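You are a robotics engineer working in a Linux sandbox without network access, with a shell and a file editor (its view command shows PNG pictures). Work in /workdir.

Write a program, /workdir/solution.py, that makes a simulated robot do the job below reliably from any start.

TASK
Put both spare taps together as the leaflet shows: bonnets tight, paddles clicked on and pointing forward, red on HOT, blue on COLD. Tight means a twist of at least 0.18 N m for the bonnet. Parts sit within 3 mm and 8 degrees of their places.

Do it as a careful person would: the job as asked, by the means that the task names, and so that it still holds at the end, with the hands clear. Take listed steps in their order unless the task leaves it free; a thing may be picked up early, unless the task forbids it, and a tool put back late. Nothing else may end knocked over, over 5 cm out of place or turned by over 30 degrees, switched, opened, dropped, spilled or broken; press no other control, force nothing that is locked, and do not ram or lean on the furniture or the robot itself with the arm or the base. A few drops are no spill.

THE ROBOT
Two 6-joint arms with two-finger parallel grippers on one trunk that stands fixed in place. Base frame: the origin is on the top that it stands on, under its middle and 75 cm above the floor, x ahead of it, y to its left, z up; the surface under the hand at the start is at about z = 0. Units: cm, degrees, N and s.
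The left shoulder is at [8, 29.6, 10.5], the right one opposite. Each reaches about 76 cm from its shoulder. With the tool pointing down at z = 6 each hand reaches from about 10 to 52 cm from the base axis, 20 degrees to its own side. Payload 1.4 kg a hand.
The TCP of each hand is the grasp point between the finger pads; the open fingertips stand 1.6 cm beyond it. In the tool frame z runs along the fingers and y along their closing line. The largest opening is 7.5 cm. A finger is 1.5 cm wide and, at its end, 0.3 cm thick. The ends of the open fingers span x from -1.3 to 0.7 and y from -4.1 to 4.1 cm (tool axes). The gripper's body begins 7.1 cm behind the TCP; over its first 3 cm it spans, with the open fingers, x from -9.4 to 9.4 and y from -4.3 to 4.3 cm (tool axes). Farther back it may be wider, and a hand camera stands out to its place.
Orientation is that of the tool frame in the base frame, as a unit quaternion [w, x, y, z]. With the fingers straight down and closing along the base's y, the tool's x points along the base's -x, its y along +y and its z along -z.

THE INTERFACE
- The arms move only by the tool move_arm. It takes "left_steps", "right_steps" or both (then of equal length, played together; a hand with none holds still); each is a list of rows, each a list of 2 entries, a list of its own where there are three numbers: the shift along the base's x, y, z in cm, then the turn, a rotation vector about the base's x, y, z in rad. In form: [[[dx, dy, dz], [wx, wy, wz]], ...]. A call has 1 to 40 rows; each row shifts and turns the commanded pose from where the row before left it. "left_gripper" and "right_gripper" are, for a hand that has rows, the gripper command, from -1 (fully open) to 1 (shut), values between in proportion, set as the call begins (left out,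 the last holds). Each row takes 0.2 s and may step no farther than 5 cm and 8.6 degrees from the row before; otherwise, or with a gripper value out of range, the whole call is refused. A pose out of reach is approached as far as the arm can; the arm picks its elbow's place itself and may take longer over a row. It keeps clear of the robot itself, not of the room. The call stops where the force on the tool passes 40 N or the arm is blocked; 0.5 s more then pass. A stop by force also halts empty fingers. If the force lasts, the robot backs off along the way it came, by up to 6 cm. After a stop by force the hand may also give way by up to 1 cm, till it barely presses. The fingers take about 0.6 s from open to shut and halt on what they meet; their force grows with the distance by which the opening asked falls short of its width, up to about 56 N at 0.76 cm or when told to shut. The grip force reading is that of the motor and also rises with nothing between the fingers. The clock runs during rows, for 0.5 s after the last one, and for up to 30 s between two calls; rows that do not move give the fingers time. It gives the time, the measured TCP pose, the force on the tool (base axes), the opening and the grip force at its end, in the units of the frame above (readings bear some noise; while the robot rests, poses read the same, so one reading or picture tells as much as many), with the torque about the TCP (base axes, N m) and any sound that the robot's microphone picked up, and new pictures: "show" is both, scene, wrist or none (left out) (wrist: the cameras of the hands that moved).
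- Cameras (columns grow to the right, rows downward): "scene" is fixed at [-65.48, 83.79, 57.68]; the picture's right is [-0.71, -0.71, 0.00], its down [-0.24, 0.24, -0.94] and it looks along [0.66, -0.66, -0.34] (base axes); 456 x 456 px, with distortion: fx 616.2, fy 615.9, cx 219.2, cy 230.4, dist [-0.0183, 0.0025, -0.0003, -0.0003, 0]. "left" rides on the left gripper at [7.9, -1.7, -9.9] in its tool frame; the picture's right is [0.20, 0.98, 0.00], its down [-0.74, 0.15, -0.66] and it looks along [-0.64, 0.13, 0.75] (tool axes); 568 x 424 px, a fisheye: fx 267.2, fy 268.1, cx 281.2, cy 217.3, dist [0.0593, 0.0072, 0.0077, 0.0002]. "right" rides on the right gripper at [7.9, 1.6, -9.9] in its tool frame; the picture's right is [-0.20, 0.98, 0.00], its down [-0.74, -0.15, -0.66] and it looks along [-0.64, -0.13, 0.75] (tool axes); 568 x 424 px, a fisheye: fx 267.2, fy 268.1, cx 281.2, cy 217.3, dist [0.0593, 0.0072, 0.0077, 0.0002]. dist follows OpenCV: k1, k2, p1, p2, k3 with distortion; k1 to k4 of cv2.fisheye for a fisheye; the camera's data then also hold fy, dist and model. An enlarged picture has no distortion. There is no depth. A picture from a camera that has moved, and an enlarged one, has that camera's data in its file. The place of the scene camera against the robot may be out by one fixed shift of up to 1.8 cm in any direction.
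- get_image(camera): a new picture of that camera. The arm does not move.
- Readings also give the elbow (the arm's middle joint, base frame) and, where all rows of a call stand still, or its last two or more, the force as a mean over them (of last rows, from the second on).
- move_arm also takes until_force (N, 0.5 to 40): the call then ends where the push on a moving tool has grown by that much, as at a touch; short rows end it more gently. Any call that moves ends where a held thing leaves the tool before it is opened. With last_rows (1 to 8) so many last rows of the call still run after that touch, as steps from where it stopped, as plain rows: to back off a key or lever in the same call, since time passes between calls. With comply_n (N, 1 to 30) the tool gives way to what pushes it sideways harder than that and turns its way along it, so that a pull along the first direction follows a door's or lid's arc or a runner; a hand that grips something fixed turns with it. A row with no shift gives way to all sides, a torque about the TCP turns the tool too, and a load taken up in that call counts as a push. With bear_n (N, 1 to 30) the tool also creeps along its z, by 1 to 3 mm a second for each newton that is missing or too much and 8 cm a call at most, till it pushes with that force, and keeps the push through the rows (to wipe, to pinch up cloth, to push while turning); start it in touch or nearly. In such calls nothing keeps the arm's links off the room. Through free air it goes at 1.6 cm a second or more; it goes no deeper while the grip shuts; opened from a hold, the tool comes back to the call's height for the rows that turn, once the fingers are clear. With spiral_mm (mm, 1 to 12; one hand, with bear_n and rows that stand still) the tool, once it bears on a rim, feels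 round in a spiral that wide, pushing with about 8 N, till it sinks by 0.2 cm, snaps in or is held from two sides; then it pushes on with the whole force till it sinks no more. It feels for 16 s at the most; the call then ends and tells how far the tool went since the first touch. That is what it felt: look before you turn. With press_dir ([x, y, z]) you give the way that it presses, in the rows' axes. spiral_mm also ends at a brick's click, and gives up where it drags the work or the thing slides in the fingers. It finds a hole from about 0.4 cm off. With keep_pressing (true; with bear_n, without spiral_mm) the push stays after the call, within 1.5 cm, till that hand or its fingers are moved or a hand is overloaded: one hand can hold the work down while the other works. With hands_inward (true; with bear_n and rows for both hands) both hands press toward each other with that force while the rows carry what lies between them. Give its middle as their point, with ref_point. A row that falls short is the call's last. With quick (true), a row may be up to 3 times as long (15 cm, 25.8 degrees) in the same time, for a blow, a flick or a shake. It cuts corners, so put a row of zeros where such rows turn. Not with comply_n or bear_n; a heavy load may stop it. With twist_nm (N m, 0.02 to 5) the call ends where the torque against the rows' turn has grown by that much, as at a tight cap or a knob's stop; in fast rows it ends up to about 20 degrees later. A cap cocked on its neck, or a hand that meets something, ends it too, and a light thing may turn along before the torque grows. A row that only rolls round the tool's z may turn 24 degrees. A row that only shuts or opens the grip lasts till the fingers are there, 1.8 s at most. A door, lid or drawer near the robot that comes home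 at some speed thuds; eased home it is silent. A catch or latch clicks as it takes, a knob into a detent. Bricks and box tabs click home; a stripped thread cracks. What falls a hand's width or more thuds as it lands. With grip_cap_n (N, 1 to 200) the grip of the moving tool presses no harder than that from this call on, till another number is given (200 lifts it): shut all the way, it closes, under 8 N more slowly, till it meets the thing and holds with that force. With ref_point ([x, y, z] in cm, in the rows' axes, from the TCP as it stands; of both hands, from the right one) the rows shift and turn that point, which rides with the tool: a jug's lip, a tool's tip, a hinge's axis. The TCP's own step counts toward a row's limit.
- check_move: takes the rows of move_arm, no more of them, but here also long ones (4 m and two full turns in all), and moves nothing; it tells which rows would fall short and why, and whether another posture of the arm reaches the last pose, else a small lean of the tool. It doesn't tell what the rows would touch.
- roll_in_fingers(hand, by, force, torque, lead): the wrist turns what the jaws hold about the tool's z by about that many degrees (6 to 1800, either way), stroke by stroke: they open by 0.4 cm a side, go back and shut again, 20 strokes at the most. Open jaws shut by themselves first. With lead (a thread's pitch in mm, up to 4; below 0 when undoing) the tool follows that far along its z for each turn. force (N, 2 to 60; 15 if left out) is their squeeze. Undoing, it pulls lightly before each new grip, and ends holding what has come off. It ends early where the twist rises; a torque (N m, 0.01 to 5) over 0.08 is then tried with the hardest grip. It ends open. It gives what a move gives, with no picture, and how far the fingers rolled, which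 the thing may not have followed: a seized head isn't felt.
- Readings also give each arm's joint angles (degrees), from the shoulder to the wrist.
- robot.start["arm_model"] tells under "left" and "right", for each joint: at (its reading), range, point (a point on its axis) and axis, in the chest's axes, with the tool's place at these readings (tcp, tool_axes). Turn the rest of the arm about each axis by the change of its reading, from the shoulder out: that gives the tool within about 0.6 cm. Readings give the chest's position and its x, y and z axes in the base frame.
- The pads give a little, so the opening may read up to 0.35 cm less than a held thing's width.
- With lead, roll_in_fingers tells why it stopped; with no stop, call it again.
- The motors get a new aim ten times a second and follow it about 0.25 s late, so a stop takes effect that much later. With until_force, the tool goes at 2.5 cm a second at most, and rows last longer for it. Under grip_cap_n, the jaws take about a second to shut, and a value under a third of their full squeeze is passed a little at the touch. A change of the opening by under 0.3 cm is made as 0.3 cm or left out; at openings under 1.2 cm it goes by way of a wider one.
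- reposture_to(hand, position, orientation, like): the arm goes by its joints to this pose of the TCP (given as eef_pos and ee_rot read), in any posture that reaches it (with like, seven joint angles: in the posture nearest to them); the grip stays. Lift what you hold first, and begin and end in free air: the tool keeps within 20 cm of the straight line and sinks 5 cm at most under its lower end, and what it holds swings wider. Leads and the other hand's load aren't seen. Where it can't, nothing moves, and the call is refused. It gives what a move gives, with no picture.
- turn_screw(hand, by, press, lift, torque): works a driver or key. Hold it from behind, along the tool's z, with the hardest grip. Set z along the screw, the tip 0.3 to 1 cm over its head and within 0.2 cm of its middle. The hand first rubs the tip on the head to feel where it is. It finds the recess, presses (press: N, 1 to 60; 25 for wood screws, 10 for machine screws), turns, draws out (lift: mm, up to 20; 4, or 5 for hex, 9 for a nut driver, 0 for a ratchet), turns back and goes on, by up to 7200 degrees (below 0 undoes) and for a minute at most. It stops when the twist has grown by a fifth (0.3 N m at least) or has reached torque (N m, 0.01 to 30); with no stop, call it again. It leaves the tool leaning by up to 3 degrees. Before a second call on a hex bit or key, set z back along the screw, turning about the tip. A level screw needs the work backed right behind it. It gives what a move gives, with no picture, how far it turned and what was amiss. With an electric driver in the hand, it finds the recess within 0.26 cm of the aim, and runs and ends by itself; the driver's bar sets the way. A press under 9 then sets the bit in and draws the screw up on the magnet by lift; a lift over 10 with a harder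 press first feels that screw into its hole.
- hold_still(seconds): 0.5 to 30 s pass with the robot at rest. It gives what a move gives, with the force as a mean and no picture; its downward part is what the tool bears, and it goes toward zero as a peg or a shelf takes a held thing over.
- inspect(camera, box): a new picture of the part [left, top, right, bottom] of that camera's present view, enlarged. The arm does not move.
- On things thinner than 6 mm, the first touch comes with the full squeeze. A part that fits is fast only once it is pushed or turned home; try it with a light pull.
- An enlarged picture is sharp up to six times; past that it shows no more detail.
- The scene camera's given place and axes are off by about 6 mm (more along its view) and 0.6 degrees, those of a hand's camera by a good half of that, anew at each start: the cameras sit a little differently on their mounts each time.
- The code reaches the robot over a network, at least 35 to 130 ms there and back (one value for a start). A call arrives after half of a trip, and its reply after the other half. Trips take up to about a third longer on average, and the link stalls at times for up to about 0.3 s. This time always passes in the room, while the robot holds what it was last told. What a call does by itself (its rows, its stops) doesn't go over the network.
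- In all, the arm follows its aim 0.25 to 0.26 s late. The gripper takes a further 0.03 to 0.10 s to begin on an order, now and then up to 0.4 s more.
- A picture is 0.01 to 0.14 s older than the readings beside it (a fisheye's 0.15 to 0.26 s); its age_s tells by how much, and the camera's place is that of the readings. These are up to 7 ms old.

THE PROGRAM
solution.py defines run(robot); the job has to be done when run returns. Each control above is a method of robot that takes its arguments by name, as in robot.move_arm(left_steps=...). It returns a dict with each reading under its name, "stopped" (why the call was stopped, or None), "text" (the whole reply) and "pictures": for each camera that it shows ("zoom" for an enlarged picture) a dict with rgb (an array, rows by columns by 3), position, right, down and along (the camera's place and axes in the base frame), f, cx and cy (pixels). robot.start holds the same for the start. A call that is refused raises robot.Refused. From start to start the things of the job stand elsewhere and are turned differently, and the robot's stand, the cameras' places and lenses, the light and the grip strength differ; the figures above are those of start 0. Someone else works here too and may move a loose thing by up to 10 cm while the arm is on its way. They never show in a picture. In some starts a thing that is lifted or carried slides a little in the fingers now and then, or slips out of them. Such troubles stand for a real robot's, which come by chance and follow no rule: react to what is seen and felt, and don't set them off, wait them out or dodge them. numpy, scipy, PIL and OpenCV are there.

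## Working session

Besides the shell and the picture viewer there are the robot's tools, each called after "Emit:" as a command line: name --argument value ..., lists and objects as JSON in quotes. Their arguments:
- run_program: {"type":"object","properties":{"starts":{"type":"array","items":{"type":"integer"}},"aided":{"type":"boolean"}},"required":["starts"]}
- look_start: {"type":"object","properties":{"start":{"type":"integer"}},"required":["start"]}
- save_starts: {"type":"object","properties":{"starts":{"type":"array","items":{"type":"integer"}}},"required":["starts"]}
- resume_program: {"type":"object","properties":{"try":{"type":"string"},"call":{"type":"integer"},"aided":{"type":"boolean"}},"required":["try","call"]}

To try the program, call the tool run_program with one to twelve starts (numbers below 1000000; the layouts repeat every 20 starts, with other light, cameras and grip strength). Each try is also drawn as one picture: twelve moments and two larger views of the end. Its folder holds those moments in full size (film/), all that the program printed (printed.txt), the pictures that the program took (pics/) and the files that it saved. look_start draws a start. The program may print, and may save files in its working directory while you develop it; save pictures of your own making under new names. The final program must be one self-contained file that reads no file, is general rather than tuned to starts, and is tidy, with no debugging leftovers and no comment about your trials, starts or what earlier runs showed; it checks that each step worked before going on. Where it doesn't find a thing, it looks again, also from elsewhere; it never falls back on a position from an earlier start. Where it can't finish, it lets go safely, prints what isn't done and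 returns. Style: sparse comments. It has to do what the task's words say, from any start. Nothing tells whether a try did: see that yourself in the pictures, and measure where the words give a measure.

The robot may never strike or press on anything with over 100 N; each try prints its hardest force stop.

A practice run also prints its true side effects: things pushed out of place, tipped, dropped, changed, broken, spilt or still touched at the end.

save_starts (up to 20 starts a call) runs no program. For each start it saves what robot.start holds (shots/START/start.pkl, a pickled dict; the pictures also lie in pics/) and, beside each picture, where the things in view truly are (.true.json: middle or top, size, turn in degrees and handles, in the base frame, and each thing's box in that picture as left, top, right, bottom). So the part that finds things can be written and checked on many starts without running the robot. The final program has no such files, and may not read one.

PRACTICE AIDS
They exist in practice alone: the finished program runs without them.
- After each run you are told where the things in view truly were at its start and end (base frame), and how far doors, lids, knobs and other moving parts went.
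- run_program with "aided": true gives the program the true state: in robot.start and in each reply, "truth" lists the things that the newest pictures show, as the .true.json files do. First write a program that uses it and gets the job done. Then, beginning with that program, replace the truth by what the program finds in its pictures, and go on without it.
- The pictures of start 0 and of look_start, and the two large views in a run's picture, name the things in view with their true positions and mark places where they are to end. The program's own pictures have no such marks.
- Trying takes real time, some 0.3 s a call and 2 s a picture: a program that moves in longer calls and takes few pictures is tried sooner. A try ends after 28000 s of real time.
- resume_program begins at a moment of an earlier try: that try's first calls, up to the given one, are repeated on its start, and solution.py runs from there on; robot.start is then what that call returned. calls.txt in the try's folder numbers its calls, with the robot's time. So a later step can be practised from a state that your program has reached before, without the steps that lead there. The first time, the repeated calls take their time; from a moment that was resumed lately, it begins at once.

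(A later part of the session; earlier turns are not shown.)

```bash
cd /workdir && cat src/e_scene.py src/f_find.py
```

```text
# ---------------------------------------------------------------- the scene

def skin(walls):
    """Points all over round walls."""
    return np.vstack([ring(r, z, 0.3)[:, :3] for r, z0, z1 in walls for z in np.linspace(z0, z1, int((z1 - z0) / 0.6) + 2)])


class Kind:
    """A sort of thing. leans are those of its axis in the ways that it can rest; it rights itself from topple.

    The fingers hold it, width apart and with force, at the first of grips when it stands and at the second when it lies.
    Going onto a tap, its foot passes the heights entry, aim (for the last look), release, and seat (where it ends).
    """

    def __init__(self, name, shape, tint, leans=(0,), topple=18, width=0.0, force=0, grips=(0, 0), heights=(0,) * 4):
        self.name, self.shape, self.tint = name, shape, tint
        self.leans, self.topple = np.array(leans) * DEG, topple * DEG
        self.width, self.force, self.grips = width, force, grips
        self.entry, self.aim, self.release, self.seat = heights
        self.round = shape is not PADDLE
        edges = shape.fixed[:, :3]
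        self.height = edges[:, 2].max()
        self.middle = (edges.min(0) + edges.max(0)) / 2
        self.radius = norm(edges - self.middle).max()
        self.skin = np.vstack([skin(shape.walls), edges[::3], (0, 0, 0)])
        self.least = 0.26 if shape.wiry else 0.55
        self.gape = max(2.2, width + 1.3)

    def resting(self, R, point):
        """Its pose, turned by R, with its middle over a point and its lowest spot at that point's height."""
        return pose(R, point - np.r_[(R @ self.middle)[:2], (self.skin @ R[2]).min()])

    def postures(self, leans, step=15 * DEG):
        for lean in leans:
            standing = self.round and abs(np.sin(lean)) < 0.1
            span = np.pi if self.name == "spring" else 2 * np.pi
            for yaw in [0.0] if standing else np.arange(0, span - 0.01, step):
                yield turn(yaw * UP) @ turn([0, lean, 0])


KINDS = {kind.name: kind for kind in (
    Kind("seal cup", CUP, "orange", (0, 90, 180), 18, 1.9, 4, (1.6, 1.15), (RIM, 7.5, 6.45, 4.7)),
    Kind("valve stem", STEM, "plain", (0, 100.6), 6, 0.6, 15, (3.15, 3.0), (RIM, 7.4, 5.55, 5.55)),
    Kind("spring", SPRING, "plain", (0, 90), 18, 1.2, 8, (1.0, 1.0), (9.95, 10.3, 7.15, 6.87)),
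    Kind("bonnet", BONNET, "plain", (0, 90, 180), 18, 3.35, 25, (1.35, 1.4), (9.95, 8.4, 6.8, 6.02)),
    Kind("red paddle", PADDLE, "red", (0, 164.4), 18, 1.8, 50, (0.72, 0.8), (9.95, 10.3, 8.8, 8.7)),
    Kind("blue paddle", PADDLE, "blue", (0, 164.4), 18, 1.8, 50, (0.72, 0.8), (9.95, 10.3, 8.8, 8.7)))}
STUDS = [(kind, pose(p=(-7.47, s * y, BOARD_TOP))) for s in (1, -1)
         for kind, y in ((Kind("socket", SOCKET, "green"), 19.45), (Kind("peg", PEG, "green"), 24.95))]


class Thing:
    """score is how well its edges met a picture's on average; evidence also counts how many did, trust all sightings."""

    def __init__(self, kind, T, score=1.0, evidence=0.0):
        self.kind, self.T, self.score, self.evidence = kind, T, score, evidence
        self.trust, self.misses = evidence, 0

    @property
    def middle(self):
        return apply(self.T, self.kind.middle)

    @property
    def solids(self):
        return placed(self.T, self.kind.shape.solids)


def strongest(things):
    return max(filter(None, things), key=lambda thing: thing.evidence, default=None)


HOLDER_SKIN = np.vstack(
    [rectangle(-5, 5, -10, 10, z, 0.5, ANY)[:, :3] for z in (1.0, 1.7)]
    + [rectangle(2.9, 3.8, -8.5, 8.5, z, 0.5, ANY)[:, :3] for z in np.linspace(2.5, 5.85, 5)]
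    + [at + np.vstack([skin([(1.35, 4.2, RIM), (1.65, 5.75, 6.05), (0.55, 2.6, 4.2)]),
                       rectangle(1.3, 3, -0.7, 0.7, 5.6, 0.4, ANY)[:, :3]]) for at in TAPS.values()])
BOARD_SKIN = rectangle(-12.5, 12.5, -28.95, 28.95, BOARD_TOP, 0.35, ANY)[:, :3]
CAMERA = np.array([(7.9 - 0.65 * a + 0.76 * b, y, -9.95 + 0.76 * a + 0.65 * b)
                   for a in (1.0, -2.6) for b in (1.4, -1.4) for y in (3.3, -3.3)])
STALK = np.array(list(itertools.product((-7.5, 0), (-2.9, 2.9), (-10, -15))))
PALM_CORNERS = np.array(list(itertools.product((-9.4, 1.1), (-4.5, 4.5), (-10, -4.85))))
BODY = [PALM, hull(CAMERA), hull(np.vstack([STALK, CAMERA[4:]]))]
# Behind the board and beside it stand things that the arms must keep off (board's axes).
FAR_LIMIT, SIDE_LIMIT = 14.7, -62.0


@functools.cache
def finger_sweep(narrow, wide):
    return [hull(np.vstack([(np.array(p) + [0, o / 2, 0]) * [1, s, 1] for o in (narrow, wide)]))
            for p in FINGER_PARTS for s in (1, -1)]


class Scene:
    """What is known to stand on the table."""

    def __init__(self, calibration):
        self.calibration = calibration
        self.holder_on_board = np.eye(4)
        self.things = []
        self.fitted = {name: [] for name in TAPS}

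    @property
    def board(self):
        return self.calibration.board

    @property
    def holder(self):
        return self.board @ self.holder_on_board

    def tap(self, name):
        return self.holder @ pose(p=TAPS[name])

    def seat(self, kind, name, height=None):
        return self.tap(name) @ pose(turn(np.pi * UP), (0, 0, kind.seat if height is None else height))

    def built(self):
        return [Thing(kind, self.seat(kind, name)) for name in TAPS for kind in self.fitted[name]]

    def enter(self, thing, close):
        """Adds a sighting. It replaces what was thought to be there if it is from close by or clearer."""
        twins = [t for t in self.things if norm(t.middle - thing.middle) < (0.8 + t.kind.radius / 2 if t.kind is thing.kind else 1.0)]
        best = thing if close else strongest([thing, *twins])
        same = [t for t in (thing, *twins) if t.kind is best.kind]
        best.trust, best.misses = sum(t.trust for t in same), max(t.misses for t in same)
        self.things = [t for t in self.things if t not in twins] + [best]

    def likeliest(self, kind, count):
        things = [t for t in self.things if t.kind is kind and t.misses < 3]
        return sorted(things, key=lambda t: -t.trust / (1 + t.misses))[:count]

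    def studs(self):
        return [Thing(kind, self.board @ T) for kind, T in STUDS]

    def landmarks(self):
        on_holder = np.vstack([LABELS] + [moved(pose(p=at), BORE) for name, at in TAPS.items() if not self.fitted[name]])
        return Shape([BOARD, moved(self.holder_on_board, on_holder)], solids=placed(self.holder_on_board, HOLDER_SOLIDS[1:]))

    def blocks(self):
        """The holder and what is fitted to it, as solids."""
        return placed(self.holder, HOLDER_SOLIDS) + [s for thing in self.built() for s in thing.solids]

    def obstacles(self, skip=None):
        things = [t for t in self.things + self.built() + self.studs() if t is not skip]
        fixed = [apply(self.holder, HOLDER_SKIN), apply(self.board, BOARD_SKIN)]
        return np.vstack(fixed + [apply(t.T, t.kind.skin) for t in things])

    def floor(self, points, grow=0.0):
        on_board = np.all(np.abs(apply(inv(self.board), points)[..., :2]) < np.add((12.5, 28.95), grow), -1)
        on_holder = np.all(np.abs(apply(inv(self.holder), points)[..., :2]) < np.add((5, 10), grow), -1)
        return np.where(on_holder, 1.7, BOARD_TOP * on_board)

    def grounded(self, point):
        return np.r_[point[:2], self.floor(point)]

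    def room(self, arm, T, points, fingers, load=()):
        """The least clearance of a hand at T, and of its load, from the points, the floor and the limits."""
        wrist = apply(T, WRIST)
        across = unit(np.cross(UP, wrist - arm.base))
        motor = wrist + 9.3 * unit(np.cross(T[:3, 2], across))
        corners = np.vstack([apply(T, np.vstack([PALM_CORNERS, CAMERA])),
                             [motor + 3 * d for d in (across, -across, T[:3, 2], -T[:3, 2])]])
        local = apply(inv(self.board), corners)
        bounds = min(FAR_LIMIT - local[:, 0].max(), local[:, 1].min() - SIDE_LIMIT,
                     (corners[:, 2] - self.floor(corners, 0.5)).min() - 0.3)
        near = apply(inv(T), points)
        near = near[(np.abs(near[:, 1]) < 7) & (np.abs(near[:, 0]) < 13) & (near[:, 2] < 8)]
        if not len(near):
            return min(bounds, 2.0)
        return min(bounds, 2.0, clearance(near, [*fingers, *load]), clearance(near, BODY) - 0.4)

# ---------------------------------------------------------------- finding things

TINTS = {"orange": (0.48, -0.03), "red": (0.66, -0.36), "blue": (-0.42, -0.12), "plain": (-0.04, 0.0), "green": (-0.1, 0.13)}


def tint_names(colours):
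    return np.array(list(TINTS))[norm(colours[..., None, :2] - np.array(list(TINTS.values()))).argmin(-1)]


def erase_board(view, scene):
    """Mutes the edges of the board and its label, and wipes off the lettering, which looks much like a spring."""
    view.known, view.cache = np.zeros((*view.rgb.shape[:2], 2), np.float32), {}
    for edge in moved(scene.board, np.vstack([BOARD, BOARD[:-30] - [0, 0, 0.4, 0, 0, 0, 0]])):
        ends = view.project(edge[:3] + np.outer((-0.45, 0.45), edge[3:6]))
        if view.inside(ends, -20).all():
            a = 2 * heading(ends[1] - ends[0])
            cv2.line(view.known, *ends.round().astype(int).tolist(), (-np.cos(a), -np.sin(a)), int(0.2 * view.scale(edge[:3])) + 9)
    corners = apply(scene.board, [(-12.15, -2.9, 0.5), (-10.75, -2.9, 0.5), (-10.75, 2.9, 0.5), (-12.15, 2.9, 0.5)])
    label = cv2.fillPoly(np.zeros(view.rgb.shape[:2], np.uint8), [view.project(corners).clip(-2000, 2000).astype(np.int32)], 1) > 0
    if label.sum() > 200:
        size = 2 * int(0.3 * view.scale(corners.mean(0))) + 3
        paper = label & (cv2.medianBlur(view.rgb, size).mean(2) > 0.65 * np.percentile(view.rgb[label].mean(1), 80))
        wiped = cv2.morphologyEx(view.rgb, cv2.MORPH_CLOSE, np.ones((size // 2, size // 2)))
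        view.rgb = np.where(paper[..., None], wiped, view.rgb)


def seeds(view, scene):
    """Pixels round which sharp edges run all ways that the board and the holder do not explain, or colour shows."""
    step = 0.16
    frame = np.array([(0, 0), (1, 0), (0, 1), (1, 1)]) * view.size
    corners = apply(inv(scene.board), view.on_plane(frame, BOARD_TOP))[:, :2].clip((-24, -50), (14.5, 50))
    x, y = np.meshgrid(*(np.arange(a, b + step, step) for a, b in zip(corners.min(0), corners.max(0))))
    points = apply(scene.board, np.dstack([x, y, np.full(x.shape, BOARD_TOP)]))
    uv = view.project(points)
    free = view.inside(uv)
    studs = [s for thing in scene.studs() for s in thing.solids]
    free[free] = ~hidden(points[free], view.eye, view.blocks + scene.blocks() + studs, 0.3)
    busy = 0.15 * cv2.GaussianBlur(1.0 * free * (norm(chroma(view.sample(uv, 1.5))) > 0.35), (0, 0), 0.8 / step)
    for sigma in (1.0, 1.5):
        grain = view.grain(sigma, fine=True)
        edges = view.sample(uv, 0, np.dstack([grain, norm(grain)]) * (norm(grain) ** 2)[..., None])
        edges = cv2.GaussianBlur(edges * free[..., None], (0, 0), 0.55 / step)
        busy += (edges[..., 2] - 0.75 * norm(edges[..., :2])) / 2
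    peaks = (busy >= cv2.dilate(busy, np.ones((11, 11)))) & (busy > 0.05)
    return uv[peaks][np.argsort(-busy[peaks])[:24]]


def refine(view, kind, T, doubt, blocks=(), reaches=(8, 6, 4, 3, 3)):
    """Fits a resting thing. doubt is in its place (level, in height), its yaw and its tilt."""
    level, height, yaw, tilt = doubt
    if kind.round and abs(T[2, 2]) > 0.9:
        yaw = 1e-3
    spread = carried(inv(T) @ pose(p=apply(T, kind.middle)), [level, level, height, tilt, tilt, yaw])
    return fit([view], kind.shape, T, spread, reaches, blocks)[0]


def slid(view, shape, T, middle, reach, blocks=()):
    """A pose shifted on the level by up to about reach, to where the shape meets the picture's edges best."""
    centre = apply(T, middle)
    scale = view.scale(centre)
    sigma = (1.0 if shape.wiry else 2.0) + 0.5 * (scale > 35)
    shift, support = view.slide(shape, T, 8 * np.ceil(reach * scale / 8), blocks, sigma)
    return shifted(T, view.on_plane(view.project(centre) + shift, centre[2]) - centre), support


def judged(view, kind, T, blocks):
    agreement = view.agreement(kind.shape, T, blocks, 1.0 if kind.shape.wiry else 1.5)
    uv = view.outline(kind.shape, T, blocks)[1]
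    spots = len(np.unique(np.round(uv / (0.14 * view.scale(T[:3, 3]))), axis=0))
    return Thing(kind, T, agreement.mean(), (agreement.mean() - kind.least + 0.15) * spots * (0.5 if kind.shape.wiry else 1))


def match(view, scene, kind, pixel, leans, reach, blocks):
    """The resting Thing of a kind that best explains the edges near a pixel, or None."""
    point = scene.grounded(view.on_plane(pixel, scene.floor(view.on_plane(pixel, 1.0)) + min(kind.height / 2, 1.3)))
    tries = [slid(view, kind.shape, kind.resting(R, point), kind.middle, reach, blocks) for R in kind.postures(leans)]
    found = []
    for T, support in sorted(tries, key=lambda pair: -pair[1])[:3]:
        if support > 0.6 * kind.least:
            centre = apply(T, kind.middle)
            lift = scene.floor(apply(T, kind.grips[1] * UP)) - point[2]
            T = shifted(T, view.on_plane(view.project(centre), centre[2] + lift) - centre)
            T = refine(view, kind, T, (0.5, 0.12, 0.15, 0.002 if kind.round else 0.05), blocks, (6, 4, 3))
            thing = judged(view, kind, T, blocks)
            if thing.score > kind.least and covers(view, thing, pixel, 0.4):
                tint = tint_names(view.tint(kind.shape, T, blocks))
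                if tint == kind.tint or (tint, kind.shape) in (("green", STEM), ("green", SPRING)):
                    found.append(thing)
    return strongest(found)


def covers(view, thing, pixel, margin):
    return hidden(view.on_plane(pixel, -1.0)[None], view.eye, thing.solids, margin)[0]


def shown(view, thing, blocks):
    """The share of a thing that a view would show."""
    points = apply(thing.T, thing.kind.skin)
    return np.mean(view.inside(view.project(points)) & ~hidden(points, view.eye, view.blocks + blocks, 0.0))


def sight(view, scene):
    """All the parts that an enlarged view shows."""
    erase_board(view, scene)
    found, blocks = [], scene.blocks()
    for pixel in seeds(view, scene):
        if any(covers(view, thing, pixel, 0.25) for thing in found):
            continue
        patch = pixel + 0.6 * view.scale(view.on_plane(pixel, 1.0)) * np.mgrid[-1:1:7j, -1:1:7j].reshape(2, -1).T
        names = tint_names(chroma(view.sample(patch, 1.5)))
        tints = [t for t in ("orange", "red", "blue") if np.mean(names == t) > 0.15] or ["plain"]
        kinds = [kind for kind in KINDS.values() if kind.tint in tints]
        hiding = blocks + [s for thing in found for s in thing.solids]
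        best = strongest(match(view, scene, kind, pixel, kind.leans[:1], kind.radius + 0.2, hiding) for kind in kinds)
        if best is None or best.score < best.kind.least + 0.15:
            best = strongest([best] + [match(view, scene, kind, pixel, kind.leans[1:], kind.radius + 0.2, hiding) for kind in kinds])
        if best and not any(norm(best.middle - other.middle) < 1.0 for other in found + scene.studs()):
            found.append(best)
    return [thing for thing in found if shown(view, thing, blocks) > 0.6]


def relocate(view, scene, thing, reach):
    """A resting thing as a close view shows it near where it was, or None."""
    kind, T = thing.kind, thing.T
    erase_board(view, scene)
    blocks = scene.blocks() + [s for other in scene.things if other is not thing and other.score > 0.6 for s in other.solids]
    T = slid(view, kind.shape, T, kind.middle, reach, blocks)[0]
    T = refine(view, kind, T, (0.5, 0.05 if kind.shape.wiry else 0.15, 0.15, 0.002 if kind.round else 0.06), blocks)
    seen = judged(view, kind, T, blocks)
    return seen if seen.score > kind.least else None


def find_held(view, arm, lifted):
    """Measures how the part sits in the fingers; once lifted, it may have slid down or swung. Tells if it was seen."""
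    tool, kind = arm.pose, arm.held.kind
    pivot, T = shifted(tool, 1.15 * tool[:3, 2]), tool @ arm.held.T
    across = [x * tool[:3, 0] for x in np.arange(-0.45, 0.01 if lifted else 0.46, 0.075)]
    shifts = across + [-d * UP for d in np.arange(0.1, 1.21, 0.1)] * lifted
    swings = np.array([0, 4, -4, 9, -9, 15, -15, 24, -24] if lifted else [0]) * DEG

    def merit(way):
        return judged(view, kind, shifted(about(pivot, [0, way[1], 0]) @ T, way[0]), ()).score - 0.08 * norm(way[0]) - 0.3 * abs(way[1])

    shift, swing = max(itertools.product(shifts, swings), key=merit)
    T = shifted(about(pivot, [0, swing, 0]) @ T, shift)
    doubt = [0.04, 0.02, 0.1] if lifted else [0.15, 0.02, 0.04]
    spread = carried(inv(T) @ pivot, doubt + [0.6 * DEG, 2 * DEG, (1 if kind.round else 5) * DEG])
    seen = judged(view, kind, fit([view], kind.shape, T, spread, (7, 5, 4, 3))[0], ())
    if seen.score < 0.8 * kind.least:
        return False
    arm.held = Thing(kind, inv(tool) @ seen.T, seen.score)
    return True


def find_tap(view, scene, name, tap, blocks):
    """The pose of a tap's foot, from a close view of its body or, once that is on, of its bonnet."""
    fitted = scene.fitted[name]
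    shape, height = (BONNET, KINDS["bonnet"].seat) if KINDS["bonnet"] in fitted else (TAP, 0.0)
    blocks = blocks + [s for kind in fitted if kind.shape is not shape for s in placed(shifted(tap, kind.seat * UP), kind.shape.solids)]
    T = slid(view, shape, shifted(tap, height * UP), (0, 0, 6.5 - height), 0.6, blocks)[0]
    T = fit([view], shape, T, [0.5, 0.5, 0.07, 0.003, 0.003, 0.001], (8, 6, 4, 3, 3), blocks)[0]
    if view.support(shape, T, blocks, 1.5) < 0.45:
        raise Trouble(f"the {name} tap is not where it was")
    return pose(tap[:3, :3], apply(T, (0, 0, 6.5 - height)) - 6.5 * UP)


def find_bonnet(view, scene, name, tap):
    """The pose of a tap's foot and the height of its bonnet, wherever that is on the thread."""
    blocks = placed(shifted(tap, KINDS["valve stem"].seat * UP), STEM.solids)
    both = [Shape([moved(pose(p=z * UP), BONNET.fixed), TAP.fixed], [(1.69, z, z + 2.55), *TAP.walls]) for z in np.arange(5.9, 7.0, 0.15)]
    (T, _), shape = max(((slid(view, shape, tap, 7 * UP, 0.5, blocks), shape) for shape in both), key=lambda pair: pair[0][1])
    bonnet = shifted(T, shape.walls[0][1] * UP)
    T = fit([view], TAP, T, [0.1, 0.1, 0.05, 0.003, 0.003, 0.001], (6, 4, 3, 3), placed(bonnet, BONNET.solids))[0]
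    bonnet[:2, 3] = apply(T, 6.5 * UP)[:2]
    bonnet = fit([view], BONNET, bonnet, [0.03, 0.03, 0.3, 0.01, 0.01, 0.001], (8, 6, 4, 3, 3), blocks)[0]
    if view.support(BONNET, bonnet, blocks, 1.5) < 0.45:
        raise Trouble(f"the {name} bonnet is not to be seen")
    return pose(tap[:3, :3], (*bonnet[:2, 3], T[2, 3])), bonnet[2, 3] - T[2, 3]


def find_on_tap(view, scene, kind, name, tap):
    """A part of a kind on a tap's axis, in the tap's axes, or None."""
    inner = [s for other in scene.fitted[name] if other is not kind for s in placed(pose(p=other.seat * UP), other.shape.solids)]
    blocks = placed(tap, TAP_WALL + inner)
    heights = np.arange(kind.seat - 0.3, kind.entry + 0.1, 0.08)
    best = strongest(judged(view, kind, tap @ pose(turn(np.pi * UP), z * UP), blocks) for z in heights)
    best = judged(view, kind, refine(view, kind, best.T, (0.03, 0.2, 0.1, 0.01), blocks, (6, 4, 3)), blocks)
    return Thing(kind, inv(tap) @ best.T, best.score) if best.score > 0.9 * kind.least else None
```

```bash
cd /workdir && cat src/g_plan.py
```

```text
# ---------------------------------------------------------------- planning

HOVER = 4.5
RELAY = 1.0
PITCHES = np.array([0, 15, -15, 30, -31, 46]) * DEG
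FINGERTIP = np.array([(0.68, 0, 1.55), (-0.58, 0, 1.55)])
# A pose G of an arm with a part held in it: to pick that up, to fit it on a tap, or to put it down.
Step = collections.namedtuple("Step", "cost arm G held tap source", defaults=(None, None))


class Router:
    """Finds clear paths."""

    def __init__(self, scene):
        self.scene = scene

    def route(self, arm, goal, opening):
        """A clear path to a pose, as low as the things on the way allow."""
        start, points, fingers = arm.pose, self.scene.obstacles(), finger_sweep(0.0, round(opening, 1))
        load, hang = [], 1.7
        if arm.held:
            load, hang = arm.held.solids, max(hang, apply(arm.held.T, arm.held.kind.skin)[:, 2].max())
        ends = [self.scene.room(arm, T, points, fingers, load) for T in (start, goal)]
        for tuck, level in itertools.product((0, 6, -5, 12), (6.3, 9, 12.3)):
            path = self.lifted(arm, start, goal, level + hang, tuck)
            needed = [min(1.0, *(end - 0.1 + 0.15 * norm(T[:3, 3] - E[:3, 3]) for end, E in zip(ends, (start, goal))))
                      for T in path]
            if path and all(self.scene.room(arm, T, points, fingers, load) >= n for T, n in zip(path, needed)):
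                if arm.spares_itself(path):
                    return path
        raise Trouble(f"the {arm.name} arm finds no clear way")

    def lifted(self, arm, start, goal, z, tuck):
        """The arc between two poses, raised toward a height as far as the arm reaches, and tucked in halfway."""
        arc, path = [start] + arm.arc(start, goal), []
        if norm(goal[:2, 3] - start[:2, 3]) < 2.5 and not tuck:
            z = 0.0
        for i, T in enumerate(arc):
            bulge = np.sin(np.pi * i / (len(arc) - 1)) ** 2
            T = arm.unpolar(arm.polar(T) - bulge * np.r_[0, tuck, 0, 0, 0, 8 * DEG * (tuck > 0), 0])
            rises = np.r_[np.arange(z - T[2, 3], 0, -0.8), 0]
            T = next((U for U in (shifted(T, d * UP) for d in rises) if arm.reaches(U, DEG)), None)
            if T is None:
                return []
            path.append(T)
        return between(start, path[0]) + path[1:] + between(path[-1], goal)

    def lookout(self, arm, point, roll=0.0):
        """A pose from which the hand's camera sees a point clear of the fingers."""
        yaw, points = heading(point - arm.base) + roll, self.scene.obstacles()
        for pitch, z in itertools.product(np.array([0, 12, 24, 36]) * DEG, (16, 14)):
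            R = tool_turn(yaw, pitch)
            lens = R @ arm.drawn_mount[:3, 3]
            reach = (z + lens[2]) * np.tan(pitch + 20 * DEG)
            c = arm.polar(pose(R, np.r_[point[:2] - reach * np.array([np.cos(yaw), np.sin(yaw)]) - lens[:2], z]))
            T = arm.unpolar(np.r_[c[0], max(c[1], 20.5), c[2:]])
            if c[1] < 31 and arm.reaches(T) and self.scene.room(arm, T, points, finger_sweep(0.0, 7.5)) > 1:
                return T
        return None


def holds(thing, yaws):
    """The ways to hold a resting part: tool poses, each with the part in the tool's axes and a cost."""
    kind, T = thing.kind, thing.T
    lean = angle(T[:3, 2], UP)
    standing = np.sin(lean) < 0.5
    if not kind.round:
        level = T[:3, :3] @ turn([0, 0 if lean < 1 else -kind.leans[1], 0])
        frames = [(T, level @ turn(np.pi * UP), 0.0), (T, level, 1.5)]
    elif standing:
        frames = [(pose(turn(yaw * UP) @ turn([0, np.pi * (lean > 1), 0]), T[:3, 3]), turn(yaw * UP), 0.0) for yaw in yaws]
    else:
        ends = [(T[:3, 2], T[:3, 3])] + [(-T[:3, 2], apply(T, kind.height * UP))] * kind.shape.wiry
        frames = []
        for (axis, foot), s in itertools.product(ends, (1, -1)):
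            level = turn(heading(s * axis) * UP)
            frames.append((pose(level @ turn([0, s * angle(axis, UP), 0]), foot), level, 0.0))
    for (T, level, cost), pitch in itertools.product(frames, PITCHES):
        R = level @ tool_turn(0, pitch)
        anchor = (0.5 * np.sin(pitch) * standing - 0.25 * (cost > 0), 0, 1.15)
        G = pose(R, apply(T, kind.grips[int(lean > 0.8)] * UP) - R @ anchor)
        yield G, Thing(kind, inv(G) @ T), cost + abs(pitch) / (20 * DEG)


def simplest(steps):
    """The best of the Steps that steps(relays) gives, with no more relays than it takes to get an easy one."""
    found = []
    for relays in range(4):
        found += filter(None, steps(relays))
        if found and (relays or min(step.cost for step in found) < 5):
            return min(found, key=lambda step: step.cost)
    raise Trouble("no way found to get the part onto a tap")


class Plan:
    """Finds how a part gets onto one of some taps, by way of as few places to put it down as possible."""

    def __init__(self, scene, arms, kind, taps, source=None, setbacks=0):
        self.scene, self.arms, self.kind, self.taps = scene, arms, kind, taps
        self.least = 0.1 if setbacks < 4 else -0.05
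        self.whim, self.dice = min(0.6 * setbacks, 2.0), np.random.default_rng(setbacks)
        self.points = scene.obstacles(skip=source)
        self.blocks = scene.blocks()
        self.fingers = finger_sweep(kind.width, kind.gape)
        self.known = {}

    def remembered(self, find, arm, thing, relays):
        key = (find.__name__, arm, relays, *np.round(thing.T[:3].ravel() * 12))
            self.known[key] = find(arm, thing, relays)

    def strain(self, arm, G):
        """How far a pose lies from the arm's comfort; infinite out of reach. After setbacks, chance varies the choice."""
        p = G[:3, 3] - arm.base
        radius, roll = np.hypot(*p[:2]), abs(wrap(yaw_of(G) - heading(p)))
        if radius > 56 or not arm.reaches(G):
            return np.inf
        stretch = max(radius - 32, 20 - radius, 0) / 8
        return 0.5 * roll + 3 * max(roll - 100 * DEG, 0) + stretch + self.whim * self.dice.random()

    def squeeze(self, arm, G, rise):
        """How tight the straight way down to a pose is; infinite where it is barred or out of reach."""
        tips = apply(G, np.vstack([FINGERTIP + [0, y * self.kind.gape / 2, 0] for y in (1, -1)]))
        room = (tips[:, 2] - self.scene.floor(tips)).min() + 0.6
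        if room < 0.66 or not arm.reaches(shifted(G, rise * UP)):
            return np.inf
        for up in (0, rise / 2, rise):
            room = min(room, self.scene.room(arm, shifted(G, up * UP), self.points, self.fingers))
            if room < self.least:
                return np.inf
        return 5 * max(0.65 - room, 0)

    def cheapest(self, options, price, more=0.05):
        """The best Step that price makes of the options. Each begins with its cost so far; more is sure to be added."""
        best = None
        for cost, *option in sorted(options, key=lambda option: option[0]):
            if cost >= (best.cost - more if best else np.inf):
                break
            step = price(cost, *option)
            if step and step.cost < (best.cost if best else np.inf):
                if self.spared(step):
                    best = step
        return best

    def spared(self, step):
        return step.arm.spares_itself([shifted(step.G, HOVER * UP), step.G][step.tap is not None:])

    def pickup(self, arm, thing, relays):
        """The best grasp of a resting part, with one arm or (None) either."""
        def price(cost, arm, G, held):
            own = clearance(apply(held.T, self.kind.skin), finger_sweep(self.kind.width + 0.05, self.kind.gape))
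            if own < -0.04 or not (relays or self.remembered(self.onward, arm, held, 0)):
                return None
            tips = apply(G, FINGERTIP)
            lift = max(0.0, self.scene.floor(thing.middle) + 0.15 - tips[:, 2].min()) if thing.T[2, 2] < 0.9 else 0.0
            G, held = shifted(G, lift * UP), Thing(self.kind, inv(shifted(G, lift * UP)) @ G @ held.T)
            cost += self.squeeze(arm, G, HOVER)
            onward = cost < np.inf and self.remembered(self.onward, arm, held, relays)
            if not onward:
                return None
            eyes = [apply(G, arm.drawn_mount[:3, 3]) + up * UP for up in (0, HOVER)]
            unseen = sum(hidden(thing.middle[None], eye, self.blocks, 0.6)[0] for eye in eyes)
            return Step(cost + onward.cost + 3 * unseen, arm, G, held, source=thing)

        options = []
        for hand in [arm] if arm else self.arms:
            yaws = heading(thing.middle - hand.base) + np.arange(-120, 121, 15) * DEG
            options += [(cost + self.strain(hand, G), hand, G, held) for G, held, cost in holds(thing, yaws)]
        return self.cheapest(options, price, 0.3 + (RELAY + 2) * relays)

    def onward(self, arm, held, relays):
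        return self.putdown(arm, held, relays) if relays else self.fitting(arm, held)

    def fitting(self, arm, held):
        """The best pose that holds a part over a tap, at the height where it is let go."""
        def price(cost, G, name):
            rise = self.kind.entry + 0.7 - self.kind.release
            cost += self.squeeze(arm, shifted(G, 0.3 * UP), rise - 0.3)
            return Step(cost, arm, G, held, name)

        options = []
        for name in self.taps:
            seat = self.scene.seat(self.kind, name, self.kind.release)
            yaws = heading(seat[:3, 3] - arm.base) + np.pi + np.arange(-90, 91, 15) * DEG if self.kind.round else [0]
            for G in (seat @ pose(turn(yaw * UP)) @ inv(held.T) for yaw in yaws):
                if G[2, 2] < -np.cos(22 * DEG):
                    options.append((1.6 * self.strain(arm, G), G, name))
        return self.cheapest(options, price)

    def spots(self):
        """Free places on the board, the roomiest first."""
        x, y = np.meshgrid(np.arange(-10, 9, 1.0), np.arange(-26, 26.1, 1.0))
        keep = ((x > -9) | (np.abs(y) > 7)) & (np.maximum(np.abs(x) + 2, np.abs(y) - 3) > 7)
        spots = apply(self.scene.board, np.c_[x[keep], y[keep], np.full(keep.sum(), BOARD_TOP)])
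        room = cKDTree(self.points[self.points[:, 2] > 0.6, :2]).query(spots[:, :2])[0] - self.kind.radius
        chosen = []
        for i in np.argsort(-room):
            if room[i] > 1.0 and min(norm(spots[i] - arm.base) for arm in self.arms) > 22 and all(norm(spots[i] - spot) > 3.9 for spot, _ in chosen):
                chosen.append((spots[i], 0.3 * max(3.5 - room[i], 0)))
        return chosen

    def rests(self, arm, held):
        """The ways to put a held part down: a cost, the tool's pose, and the part as it will rest."""
        kind = self.kind
        for lean in {*kind.leans, *(-kind.leans * kind.round)}:
            posture = turn([0, lean, 0])
            R = posture @ held.T[:3, :3].T
            pitch = pitch_of(pose(R))
            short = np.clip(pitch, PITCHES.min(), PITCHES.max() + 3 * DEG) - pitch
            if abs(short) > kind.topple:
                continue
            for (spot, cost), yaw in itertools.product(self.spots, np.arange(0, 360, 30) * DEG):
                spin = turn(yaw * UP)
                G = kind.resting(spin @ R @ turn([0, -short, 0]) @ held.T[:3, :3], spot) @ inv(held.T)
                plain = kind.round and abs(np.sin(lean)) < 0.1
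                rest = Thing(kind, kind.resting(posture if plain else spin @ posture, spot))
                reach = min(norm(spot - self.scene.tap(name)[:3, 3]) for name in self.taps)
                yield cost + self.strain(arm, G) + reach / 25 + abs(short) / kind.topple + (abs(lean) > 0.1), G, rest

    def putdown(self, arm, held, relays):
        """A good place to put a held part down, from which it gets on with one relay less (any place, at -1)."""
        def price(cost, G, rest):
            onward = relays < 0 or self.remembered(self.pickup, None, rest, relays - 1)
            return onward and Step(cost + RELAY + getattr(onward, "cost", 0) + self.squeeze(arm, G, HOVER), arm, G, held)

        return self.cheapest(self.rests(arm, held), price, RELAY + 1.0)
```

```bash
cd /workdir && cat src/h_job.py
```

```text
# ---------------------------------------------------------------- looking round

FRAMES = ([88, 2, 296, 210], [272, 2, 480, 210])


class Explorer:
    """Moves the arms about, keeps them calibrated, and finds the parts."""

    def __init__(self, robot):
        self.link = Link(robot)
        self.arms = [Arm(self.link, name) for name in ("right", "left")]
        self.calibration = Calibration(self.arms)
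        self.scene = Scene(self.calibration)
        self.router = Router(self.scene)
        self.sightings = {arm: 0 for arm in self.arms}
        self.sweeps = 0

    def perch(self, arm, swing, radius=21.0, z=16.0, roll=0):
        """An upright pose, swung by so many degrees toward the other arm."""
        return arm.unpolar(np.r_[-arm.side * swing * DEG, radius, z, roll * DEG, 0, 0, 0])

    def park(self, arm):
        goal = self.perch(arm, -10, z=14.5)
        if norm(arm.pose[:3, 3] - goal[:3, 3]) > 3:
            arm.move(self.router.route(arm, goal, arm.opening))

    def travel(self, arm, goal, opening=None):
        for other in self.arms:
            if other is not arm:
                self.park(other)
        arm.move(self.router.route(arm, goal, max(arm.opening, opening or 0)), opening=opening)

    def learn(self, arm):
        """Corrects the arm's model by a look at the board."""
        view, landmarks = arm.look(), self.scene.landmarks()
        blocks = arm.load
        see = functools.partial(self.calibration.see_board, arm, view, landmarks, blocks)
        if any(self.sightings.values()):
            settled = self.sightings[arm] > 1
            fitted = (settled and see()) or see(swivel(view, landmarks, self.scene.board, 22 if settled else 45, blocks))
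        else:
            match, guess = find_labels(view, (28, -5), (12, 35))
            if match < 0.5:
                return False
            self.calibration.place = np.r_[guess[:2, 3], heading(guess[:3, 0])]
            fitted = see(guess)
        self.sightings[arm] += fitted
        return fitted

    def check_camera(self, arm):
        """Finds how the camera sits on the hand, with the table behind the open fingers."""
        for swing in (-10, 10, -25, 25):
            arm.move(arm.arc(arm.pose, self.perch(arm, swing, z=14.5)), opening=7.5)
            views = [arm.look()] + [arm.zoom(apply(arm.pose, (0, s * 3.75, 0.3)), 2.4) for s in (1, -1)]
            if self.calibration.see_fingers(arm, views) > 0.4:
                return
        raise Trouble(f"the {arm.name} camera does not show the fingers")

    def find_board(self):
        for arm in self.arms:
            for swing in (45, 20, 65, -5, -25):
                arm.move(arm.arc(arm.pose, self.perch(arm, swing)))
                if self.learn(arm):
                    return
            arm.move(arm.arc(arm.pose, self.perch(arm, -10, z=14.5)))
        raise Trouble("the tap holder is nowhere to be seen")

    def calibrate(self):
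        for arm in self.arms:
            self.check_camera(arm)
        self.find_board()
        for arm in self.arms:
            x, y, _ = apply(self.scene.holder, (-3.5, 0, 0))
            point = np.array([x, np.clip(y, arm.base[1] - 26, arm.base[1] + 26), 0])
            for roll in (0, 35, -35, 15, -15, 50, -50):
                goal = self.router.lookout(arm, point, roll * DEG) if self.sightings[arm] < 3 else None
                if goal is not None:
                    self.travel(arm, goal)
                    self.learn(arm)
        self.calibration.fix_board()

    def sweep(self, cells, least):
        """Yields enlarged views till they have covered the cells, as far as the cameras can."""
        options, roll = [], (0, 30, -30, 55, -55)[self.sweeps % 5]
        self.sweeps += 1
        for arm, swing, radius in itertools.product(self.arms, range(-45, 91, 15), (20.5, 28)):
            T = self.perch(arm, swing, radius, 16 if radius < 25 else 14.5, roll)
            if arm.reaches(T) and self.scene.room(arm, T, self.scene.obstacles(), finger_sweep(0.0, 7.5)) > 1:
                view = arm.view(arm.lens, T)
                uv = view.project(cells)
                shown = ~hidden(cells, view.eye, view.blocks + self.scene.blocks(), 0.4)
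                options.append((arm, T, [shown & np.all((uv > np.add(f[:2], 12)) & (uv < np.subtract(f[2:], 12)), 1) for f in FRAMES]))
        unseen, chosen = np.ones(len(cells), bool), []
        while options:
            arm, T, covers = max(options, key=lambda option: (np.any(option[2], 0) & unseen).sum())
            frames = [f for f, cover in zip(FRAMES, covers) if (cover & unseen).sum() >= least]
            if not frames:
                break
            chosen.append((arm, T, frames))
            unseen &= ~np.any(covers, 0)
        chosen.sort(key=lambda c: (-c[0].side, c[0].polar(c[1])[0]))
        for arm, T, frames in chosen:
            self.travel(arm, T, 7.5)
            self.learn(arm)
            for frame in frames:
                yield arm.enlarge(frame)

    def zone(self, beyond=0):
        """Points over the board and round it."""
        x, y = np.meshgrid(np.arange(-15 - beyond, 13.5, 1.5), np.arange(-33 - beyond, 41 + beyond, 1.5))
        cells = apply(self.scene.board, np.c_[x.ravel(), y.ravel(), np.full(x.size, 1.2)])
        return cells[self.scene.floor(cells, 0.5) < 1]

    def survey(self, cells, least, wanted=None):
        """Maps the parts among the cells, or stops at one of a wanted kind."""
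        for view in self.sweep(cells, least):
            for thing in sight(view, self.scene):
                self.scene.enter(thing, close=False)
            if wanted and self.scene.likeliest(wanted, 1):
                return

    def glance(self, arm, point):
        """Brings the map up to date round a point below the hand."""
        view = arm.zoom(point, 5.5)
        view.blocks += arm.load
        for thing in sight(view, self.scene):
            if thing.score > thing.kind.least + 0.05:
                self.scene.enter(thing, close=True)

    def relocate(self, arm, thing, reach):
        """Measures a part below the hand anew. One that has gone is struck off the map."""
        seen = relocate(arm.zoom(thing.middle, thing.kind.radius + reach + 0.6), self.scene, thing, reach)
        if seen is None:
            self.scene.things.remove(thing)
            self.lost = thing.middle
            raise Trouble(f"the {thing.kind.name} is not where it was")
        thing.T = seen.T


# ---------------------------------------------------------------- the job

class Job(Explorer):
    def __init__(self, robot):
        super().__init__(robot)
        self.tight = set()
        self.lost = None
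        self.setbacks = 0

    def plan(self, kind, taps, source=None):
        return Plan(self.scene, self.arms, kind, taps, source, self.setbacks)

    def choose(self, things, taps, arm=None):
        plans = [(self.plan(thing.kind, taps, thing), thing) for thing in things]
        return simplest(lambda relays: [plan.pickup(arm, thing, relays) for plan, thing in plans])

    def take(self, kind, taps):
        """Picks up the part that is easiest to get onto one of the taps. Gives the arm that holds it."""
        _, arm, G, _, _, thing = self.choose(self.scene.likeliest(kind, len(taps)), taps)
        self.travel(arm, shifted(G, HOVER * UP), kind.gape)
        self.learn(arm)
        self.glance(arm, thing.middle)
        near = [t for t in self.scene.things if t.kind is kind and norm(t.middle - thing.middle) < 0.8 + kind.radius / 2]
        if not near:
            raise Trouble(f"what looked like a {kind.name} is something else")
        thing = near[0]
        self.relocate(arm, thing, 0.5)
        _, _, G, held, _, _ = self.choose([thing], taps, arm)
        if np.abs(gap(arm.pose, shifted(G, HOVER * UP)) * [1, 1, 1, 8, 8, 8]).max() > 1:
            self.travel(arm, shifted(G, HOVER * UP))
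        grasp = inv(thing.T) @ G
        thing.misses += 1
        arm.move(between(arm.pose, shifted(G, 3.2 * UP)) + [shifted(G, 2 * UP)])
        self.relocate(arm, thing, 0.4)
        G = thing.T @ grasp
        if arm.lower([shifted(G, 1.3 * UP), G], 5) > 0.45:
            raise Trouble(f"something is in the way of the fingers at the {kind.name}")
        arm.settle(G, 0.12, 2)
        dx, _, dz = gap(arm.pose, G)[:3]
        arm.close(kind.force)
        if not arm.grips(kind):
            raise Trouble(f"the fingers missed the {kind.name}")
        arm.held = Thing(kind, shifted(held.T, (dx, 0, dz)))
        self.scene.things.remove(thing)
        self.check_held(arm, arm.zoom(apply(arm.pose, arm.held.middle), kind.radius + 0.7), lifted=False)
        arm.rise(HOVER)
        return arm

    def check_held(self, arm, view, lifted=True):
        if not (arm.grips(arm.held.kind) and find_held(view, arm, lifted)):
            arm.held.misses += 1
            raise Trouble(f"the {arm.held.kind.name} does not sit in the fingers as it should")

    def put_down(self, step):
        arm, kind, T = step.arm, step.held.kind, step.G @ step.held.T
        spot = self.scene.grounded(apply(T, kind.middle))
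        self.travel(arm, shifted(step.G, HOVER * UP))
        self.learn(arm)
        self.glance(arm, spot)
        if any(norm((t.middle - spot)[:2]) < t.kind.radius / 2 + kind.radius + 0.5 for t in self.scene.things):
            raise Trouble(f"the place for the {kind.name} is taken")
        find_held(arm.zoom(apply(arm.pose, arm.held.middle), kind.radius + 1.0), arm, lifted=True)
        G = T @ inv(arm.held.T)
        if not arm.grips(kind) or arm.lower([shifted(G, 3 * UP), shifted(G, 0.8 * UP), shifted(G, -0.15 * UP)], 3) > 1.5:
            raise Trouble(f"the {kind.name} could not be put down")
        arm.open(kind.gape)
        if abs(T[2, 2]) > 0.9 and kind.round:
            T = kind.resting(align(T[:3, 2], UP * T[2, 2]) @ T[:3, :3], spot)
        self.scene.enter(Thing(kind, T, evidence=200), close=True)
        arm.rise(HOVER)

    def sight_tap(self, arm, name, tap):
        """Measures the held part and the tap below it in one view. Gives the tap's pose."""
        low, high = apply(tap, 5.8 * UP), apply(arm.pose @ arm.held.T, arm.held.kind.middle * [1, 1, 2])
        view = arm.zoom((low + high) / 2, 0.36 * norm(high - low) + 1.6)
        self.check_held(arm, view)
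        return find_tap(view, self.scene, name, tap, arm.load)

    def insert(self, step):
        """Brings the held part over its tap, by sight, and lowers it till it is guided."""
        arm, kind, name = step.arm, step.held.kind, step.tap
        turned = (inv(self.scene.tap(name)) @ step.G @ step.held.T)[:3, :3]

        def over(tap, height):
            return tap @ pose(turned, height * UP) @ inv(arm.held.T)

        tap = self.scene.tap(name)
        start = over(tap, kind.entry + 0.7)
        if not kind.round:
            start = shifted(start, 3.0 * arm.side * start[:3, 1])
        self.travel(arm, arm.headroom(start, 1.2 * kind.round))
        self.learn(arm)
        tap = self.sight_tap(arm, name, self.scene.tap(name))
        arm.move(arm.line(over(tap, kind.entry + 0.45)) + [over(tap, kind.aim)])
        arm.settle(over(tap, kind.aim))
        for tolerance in (0.05, 0.06, 0.08, 0.11) if kind.round else ():
            tap = self.sight_tap(arm, name, pose(tap[:3, :3], (*tap[:2, 3], 0)))
            miss = gap(tap @ pose(turned, kind.aim * UP), arm.pose @ arm.held.T)
            if norm(miss[:2]) < tolerance and norm(miss[3:5]) < 2 * DEG:
                break
            arm.settle(over(tap, kind.aim))
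        goal = over(tap, kind.release - 0.2)
        goal = shifted(goal, max(0, RIM + 0.15 - apply(goal, FINGERTIP)[:, 2].min()) * UP)
        arm.lower([over(tap, kind.aim - 0.25), goal])
        if (inv(tap) @ arm.pose @ arm.held.T)[2, 3] > kind.release + 0.35:
            raise Trouble(f"the {kind.name} did not go onto the {name} tap")
        if not kind.round:
            self.click(arm)
        arm.open(kind.gape)
        self.scene.fitted[name].append(kind)
        arm.rise(max(2.5, kind.entry + 0.7 - kind.release))
        self.check_fitted(arm, kind, name, tap)

    def click(self, arm):
        """Presses a paddle till it snaps on, and tries it with a light pull."""
        def force(rise):
            reply = arm.play([[[0, 0, rise], [0, 0, 0]]], rest=2)
            return arm.reading("contact_force")[2], "snap" in str(reply.get("heard"))

        for _ in range(8):
            push, snapped = force(-0.25)
            if snapped or push > 30:
                break
        low = arm.pose[2, 3]
        while arm.pose[2, 3] < low + 0.5:
            if force(0.25)[0] < -4:
                force(-0.15)
                return
        raise Trouble("the paddle did not click on")

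    def check_fitted(self, arm, kind, name, tap):
        view = arm.zoom(apply(tap, (0, 0, 7.8)) - 1.0 * (not kind.round) * tap[:3, 0], kind.radius + 1.4)
        seen = find_on_tap(view, self.scene, kind, name, tap)
        return seen

    def screw(self, name):
        """Turns a bonnet down its thread, stroke by stroke, and tightens it."""
        kind = KINDS["bonnet"]
        arm = min(self.arms, key=lambda arm: norm(self.scene.tap(name)[:3, 3] - arm.base))
        swing = heading(self.scene.tap(name)[:3, 3] - arm.base)

        def grasp(roll):
            return pose(tool_turn(swing + roll * DEG), apply(tap, (height + 2.6) * UP))

        def stroke(degrees, step, sink=0.0):
            n = int(abs(degrees) / step) + 1
            return [shifted(about(tap, -degrees * t * DEG * UP) @ arm.pose, -sink * t * UP) for t in np.arange(1, n + 1) / n]

        tap, height = self.scene.tap(name), kind.release
        self.travel(arm, arm.headroom(grasp(100), 2.8), kind.gape)
        self.learn(arm)
        tap, height = find_bonnet(arm.zoom(apply(tap, 7.4 * UP), 2.9), self.scene, name, self.scene.tap(name))
        arm.lower([shifted(grasp(100), 1.8 * UP), grasp(100)], 6)
        for _ in range(9):
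            arm.settle(grasp(100), 0.06, 2)
            tap, height = find_bonnet(arm.zoom(apply(tap, 7.4 * UP), 2.9), self.scene, name, tap)
            arm.settle(grasp(100), 0.08, 2)
            arm.close(kind.force)
            if not arm.grips(kind):
                raise Trouble(f"the fingers missed the {name} bonnet")
            if height > 6.62:
                stopped = arm.move(stroke(200, 7), bear_n=6, twist_nm=0.25)["stopped"]
            else:
                stopped = arm.move(stroke(200, 7, 0.16), twist_nm=0.15)["stopped"]
            arm.open(kind.gape)
            if stopped:
                break
            arm.move(arm.arc(arm.pose, grasp(100)))
        arm.move(arm.arc(arm.pose, grasp(40)))
        tap, height = find_bonnet(arm.zoom(apply(tap, 7.4 * UP), 2.9), self.scene, name, tap)
        arm.settle(grasp(40), 0.08, 2)
        arm.close(45)
        if height > kind.seat + 0.2:
            arm.move(stroke(-60, 7))
            raise Trouble(f"the {name} bonnet binds above its seat")
        stops = [bool(arm.move(stroke(45, 2.5), twist_nm=0.45)["stopped"]) for _ in range(2)]
        arm.open(kind.gape)
        arm.rise(3.5)
        if not all(stops):
            raise Trouble(f"the {name} bonnet is not tight yet")
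        self.tight.add(name)

    def search(self, kind):
        """Looks for a part round where one was lost, then all over."""
        cells = self.zone(9)
        if self.lost is not None:
            self.survey(cells[norm(cells - self.lost) < 16], 6, kind)
        if not self.scene.likeliest(kind, 1):
            self.survey(cells, 4, kind)
        if not self.scene.likeliest(kind, 1):
            raise Trouble(f"no {kind.name} is to be seen")

    def fit(self, kind, taps):
        """Gets one part of a kind onto one of the taps."""
        for _ in range(5):
            arm = next((arm for arm in self.arms if arm.held), None)
            if arm is None:
                if not self.scene.likeliest(kind, 1):
                    self.search(kind)
                arm = self.take(kind, taps)
            plan = self.plan(kind, taps)
            step = simplest(lambda relays: [plan.onward(arm, arm.held, -1 if arm.held.misses else relays)])
            if step.tap:
                return self.insert(step)
            self.put_down(step)
        raise Trouble(f"the {kind.name} does not get to a tap")

    def recover(self):
        """Frees the hands after a step went wrong. A part that is still held stays so."""
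        for arm in self.arms:
            if arm.held:
                arm.play([], rest=5)
                if not arm.grips(arm.held.kind):
                    self.lost, arm.held = arm.pose[:3, 3] * [1, 1, 0], None
            if arm.shut and not arm.held:
                arm.open(arm.opening + 1.3)
            if arm.pose[2, 3] < 12:
                arm.play(arm.rows(arm.line(arm.headroom(arm.pose, HOVER))))

    def insist(self, action, *arguments):
        for self.setbacks in range(10):
            try:
                return action(*arguments)
            except Trouble as trouble:
                print(f"{trouble}; trying again")
                self.recover()
        raise Trouble("too many setbacks")

    def lacking(self, kind):
        taps = {"red paddle": ["HOT"], "blue paddle": ["COLD"]}.get(kind.name, TAPS)
        return [name for name in taps if kind not in self.scene.fitted[name]]

    def assemble(self):
        self.calibrate()
        self.insist(self.survey, self.zone(), 8)
        for kind in KINDS.values():
            while self.lacking(kind):
                self.insist(self.fit, kind, self.lacking(kind))
                for name in TAPS:
                    if KINDS["bonnet"] in self.scene.fitted[name] and name not in self.tight:
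                        self.insist(self.screw, name)
        for arm in self.arms:
            self.insist(self.park, arm)


def run(robot):
    Job(robot).assemble()
```

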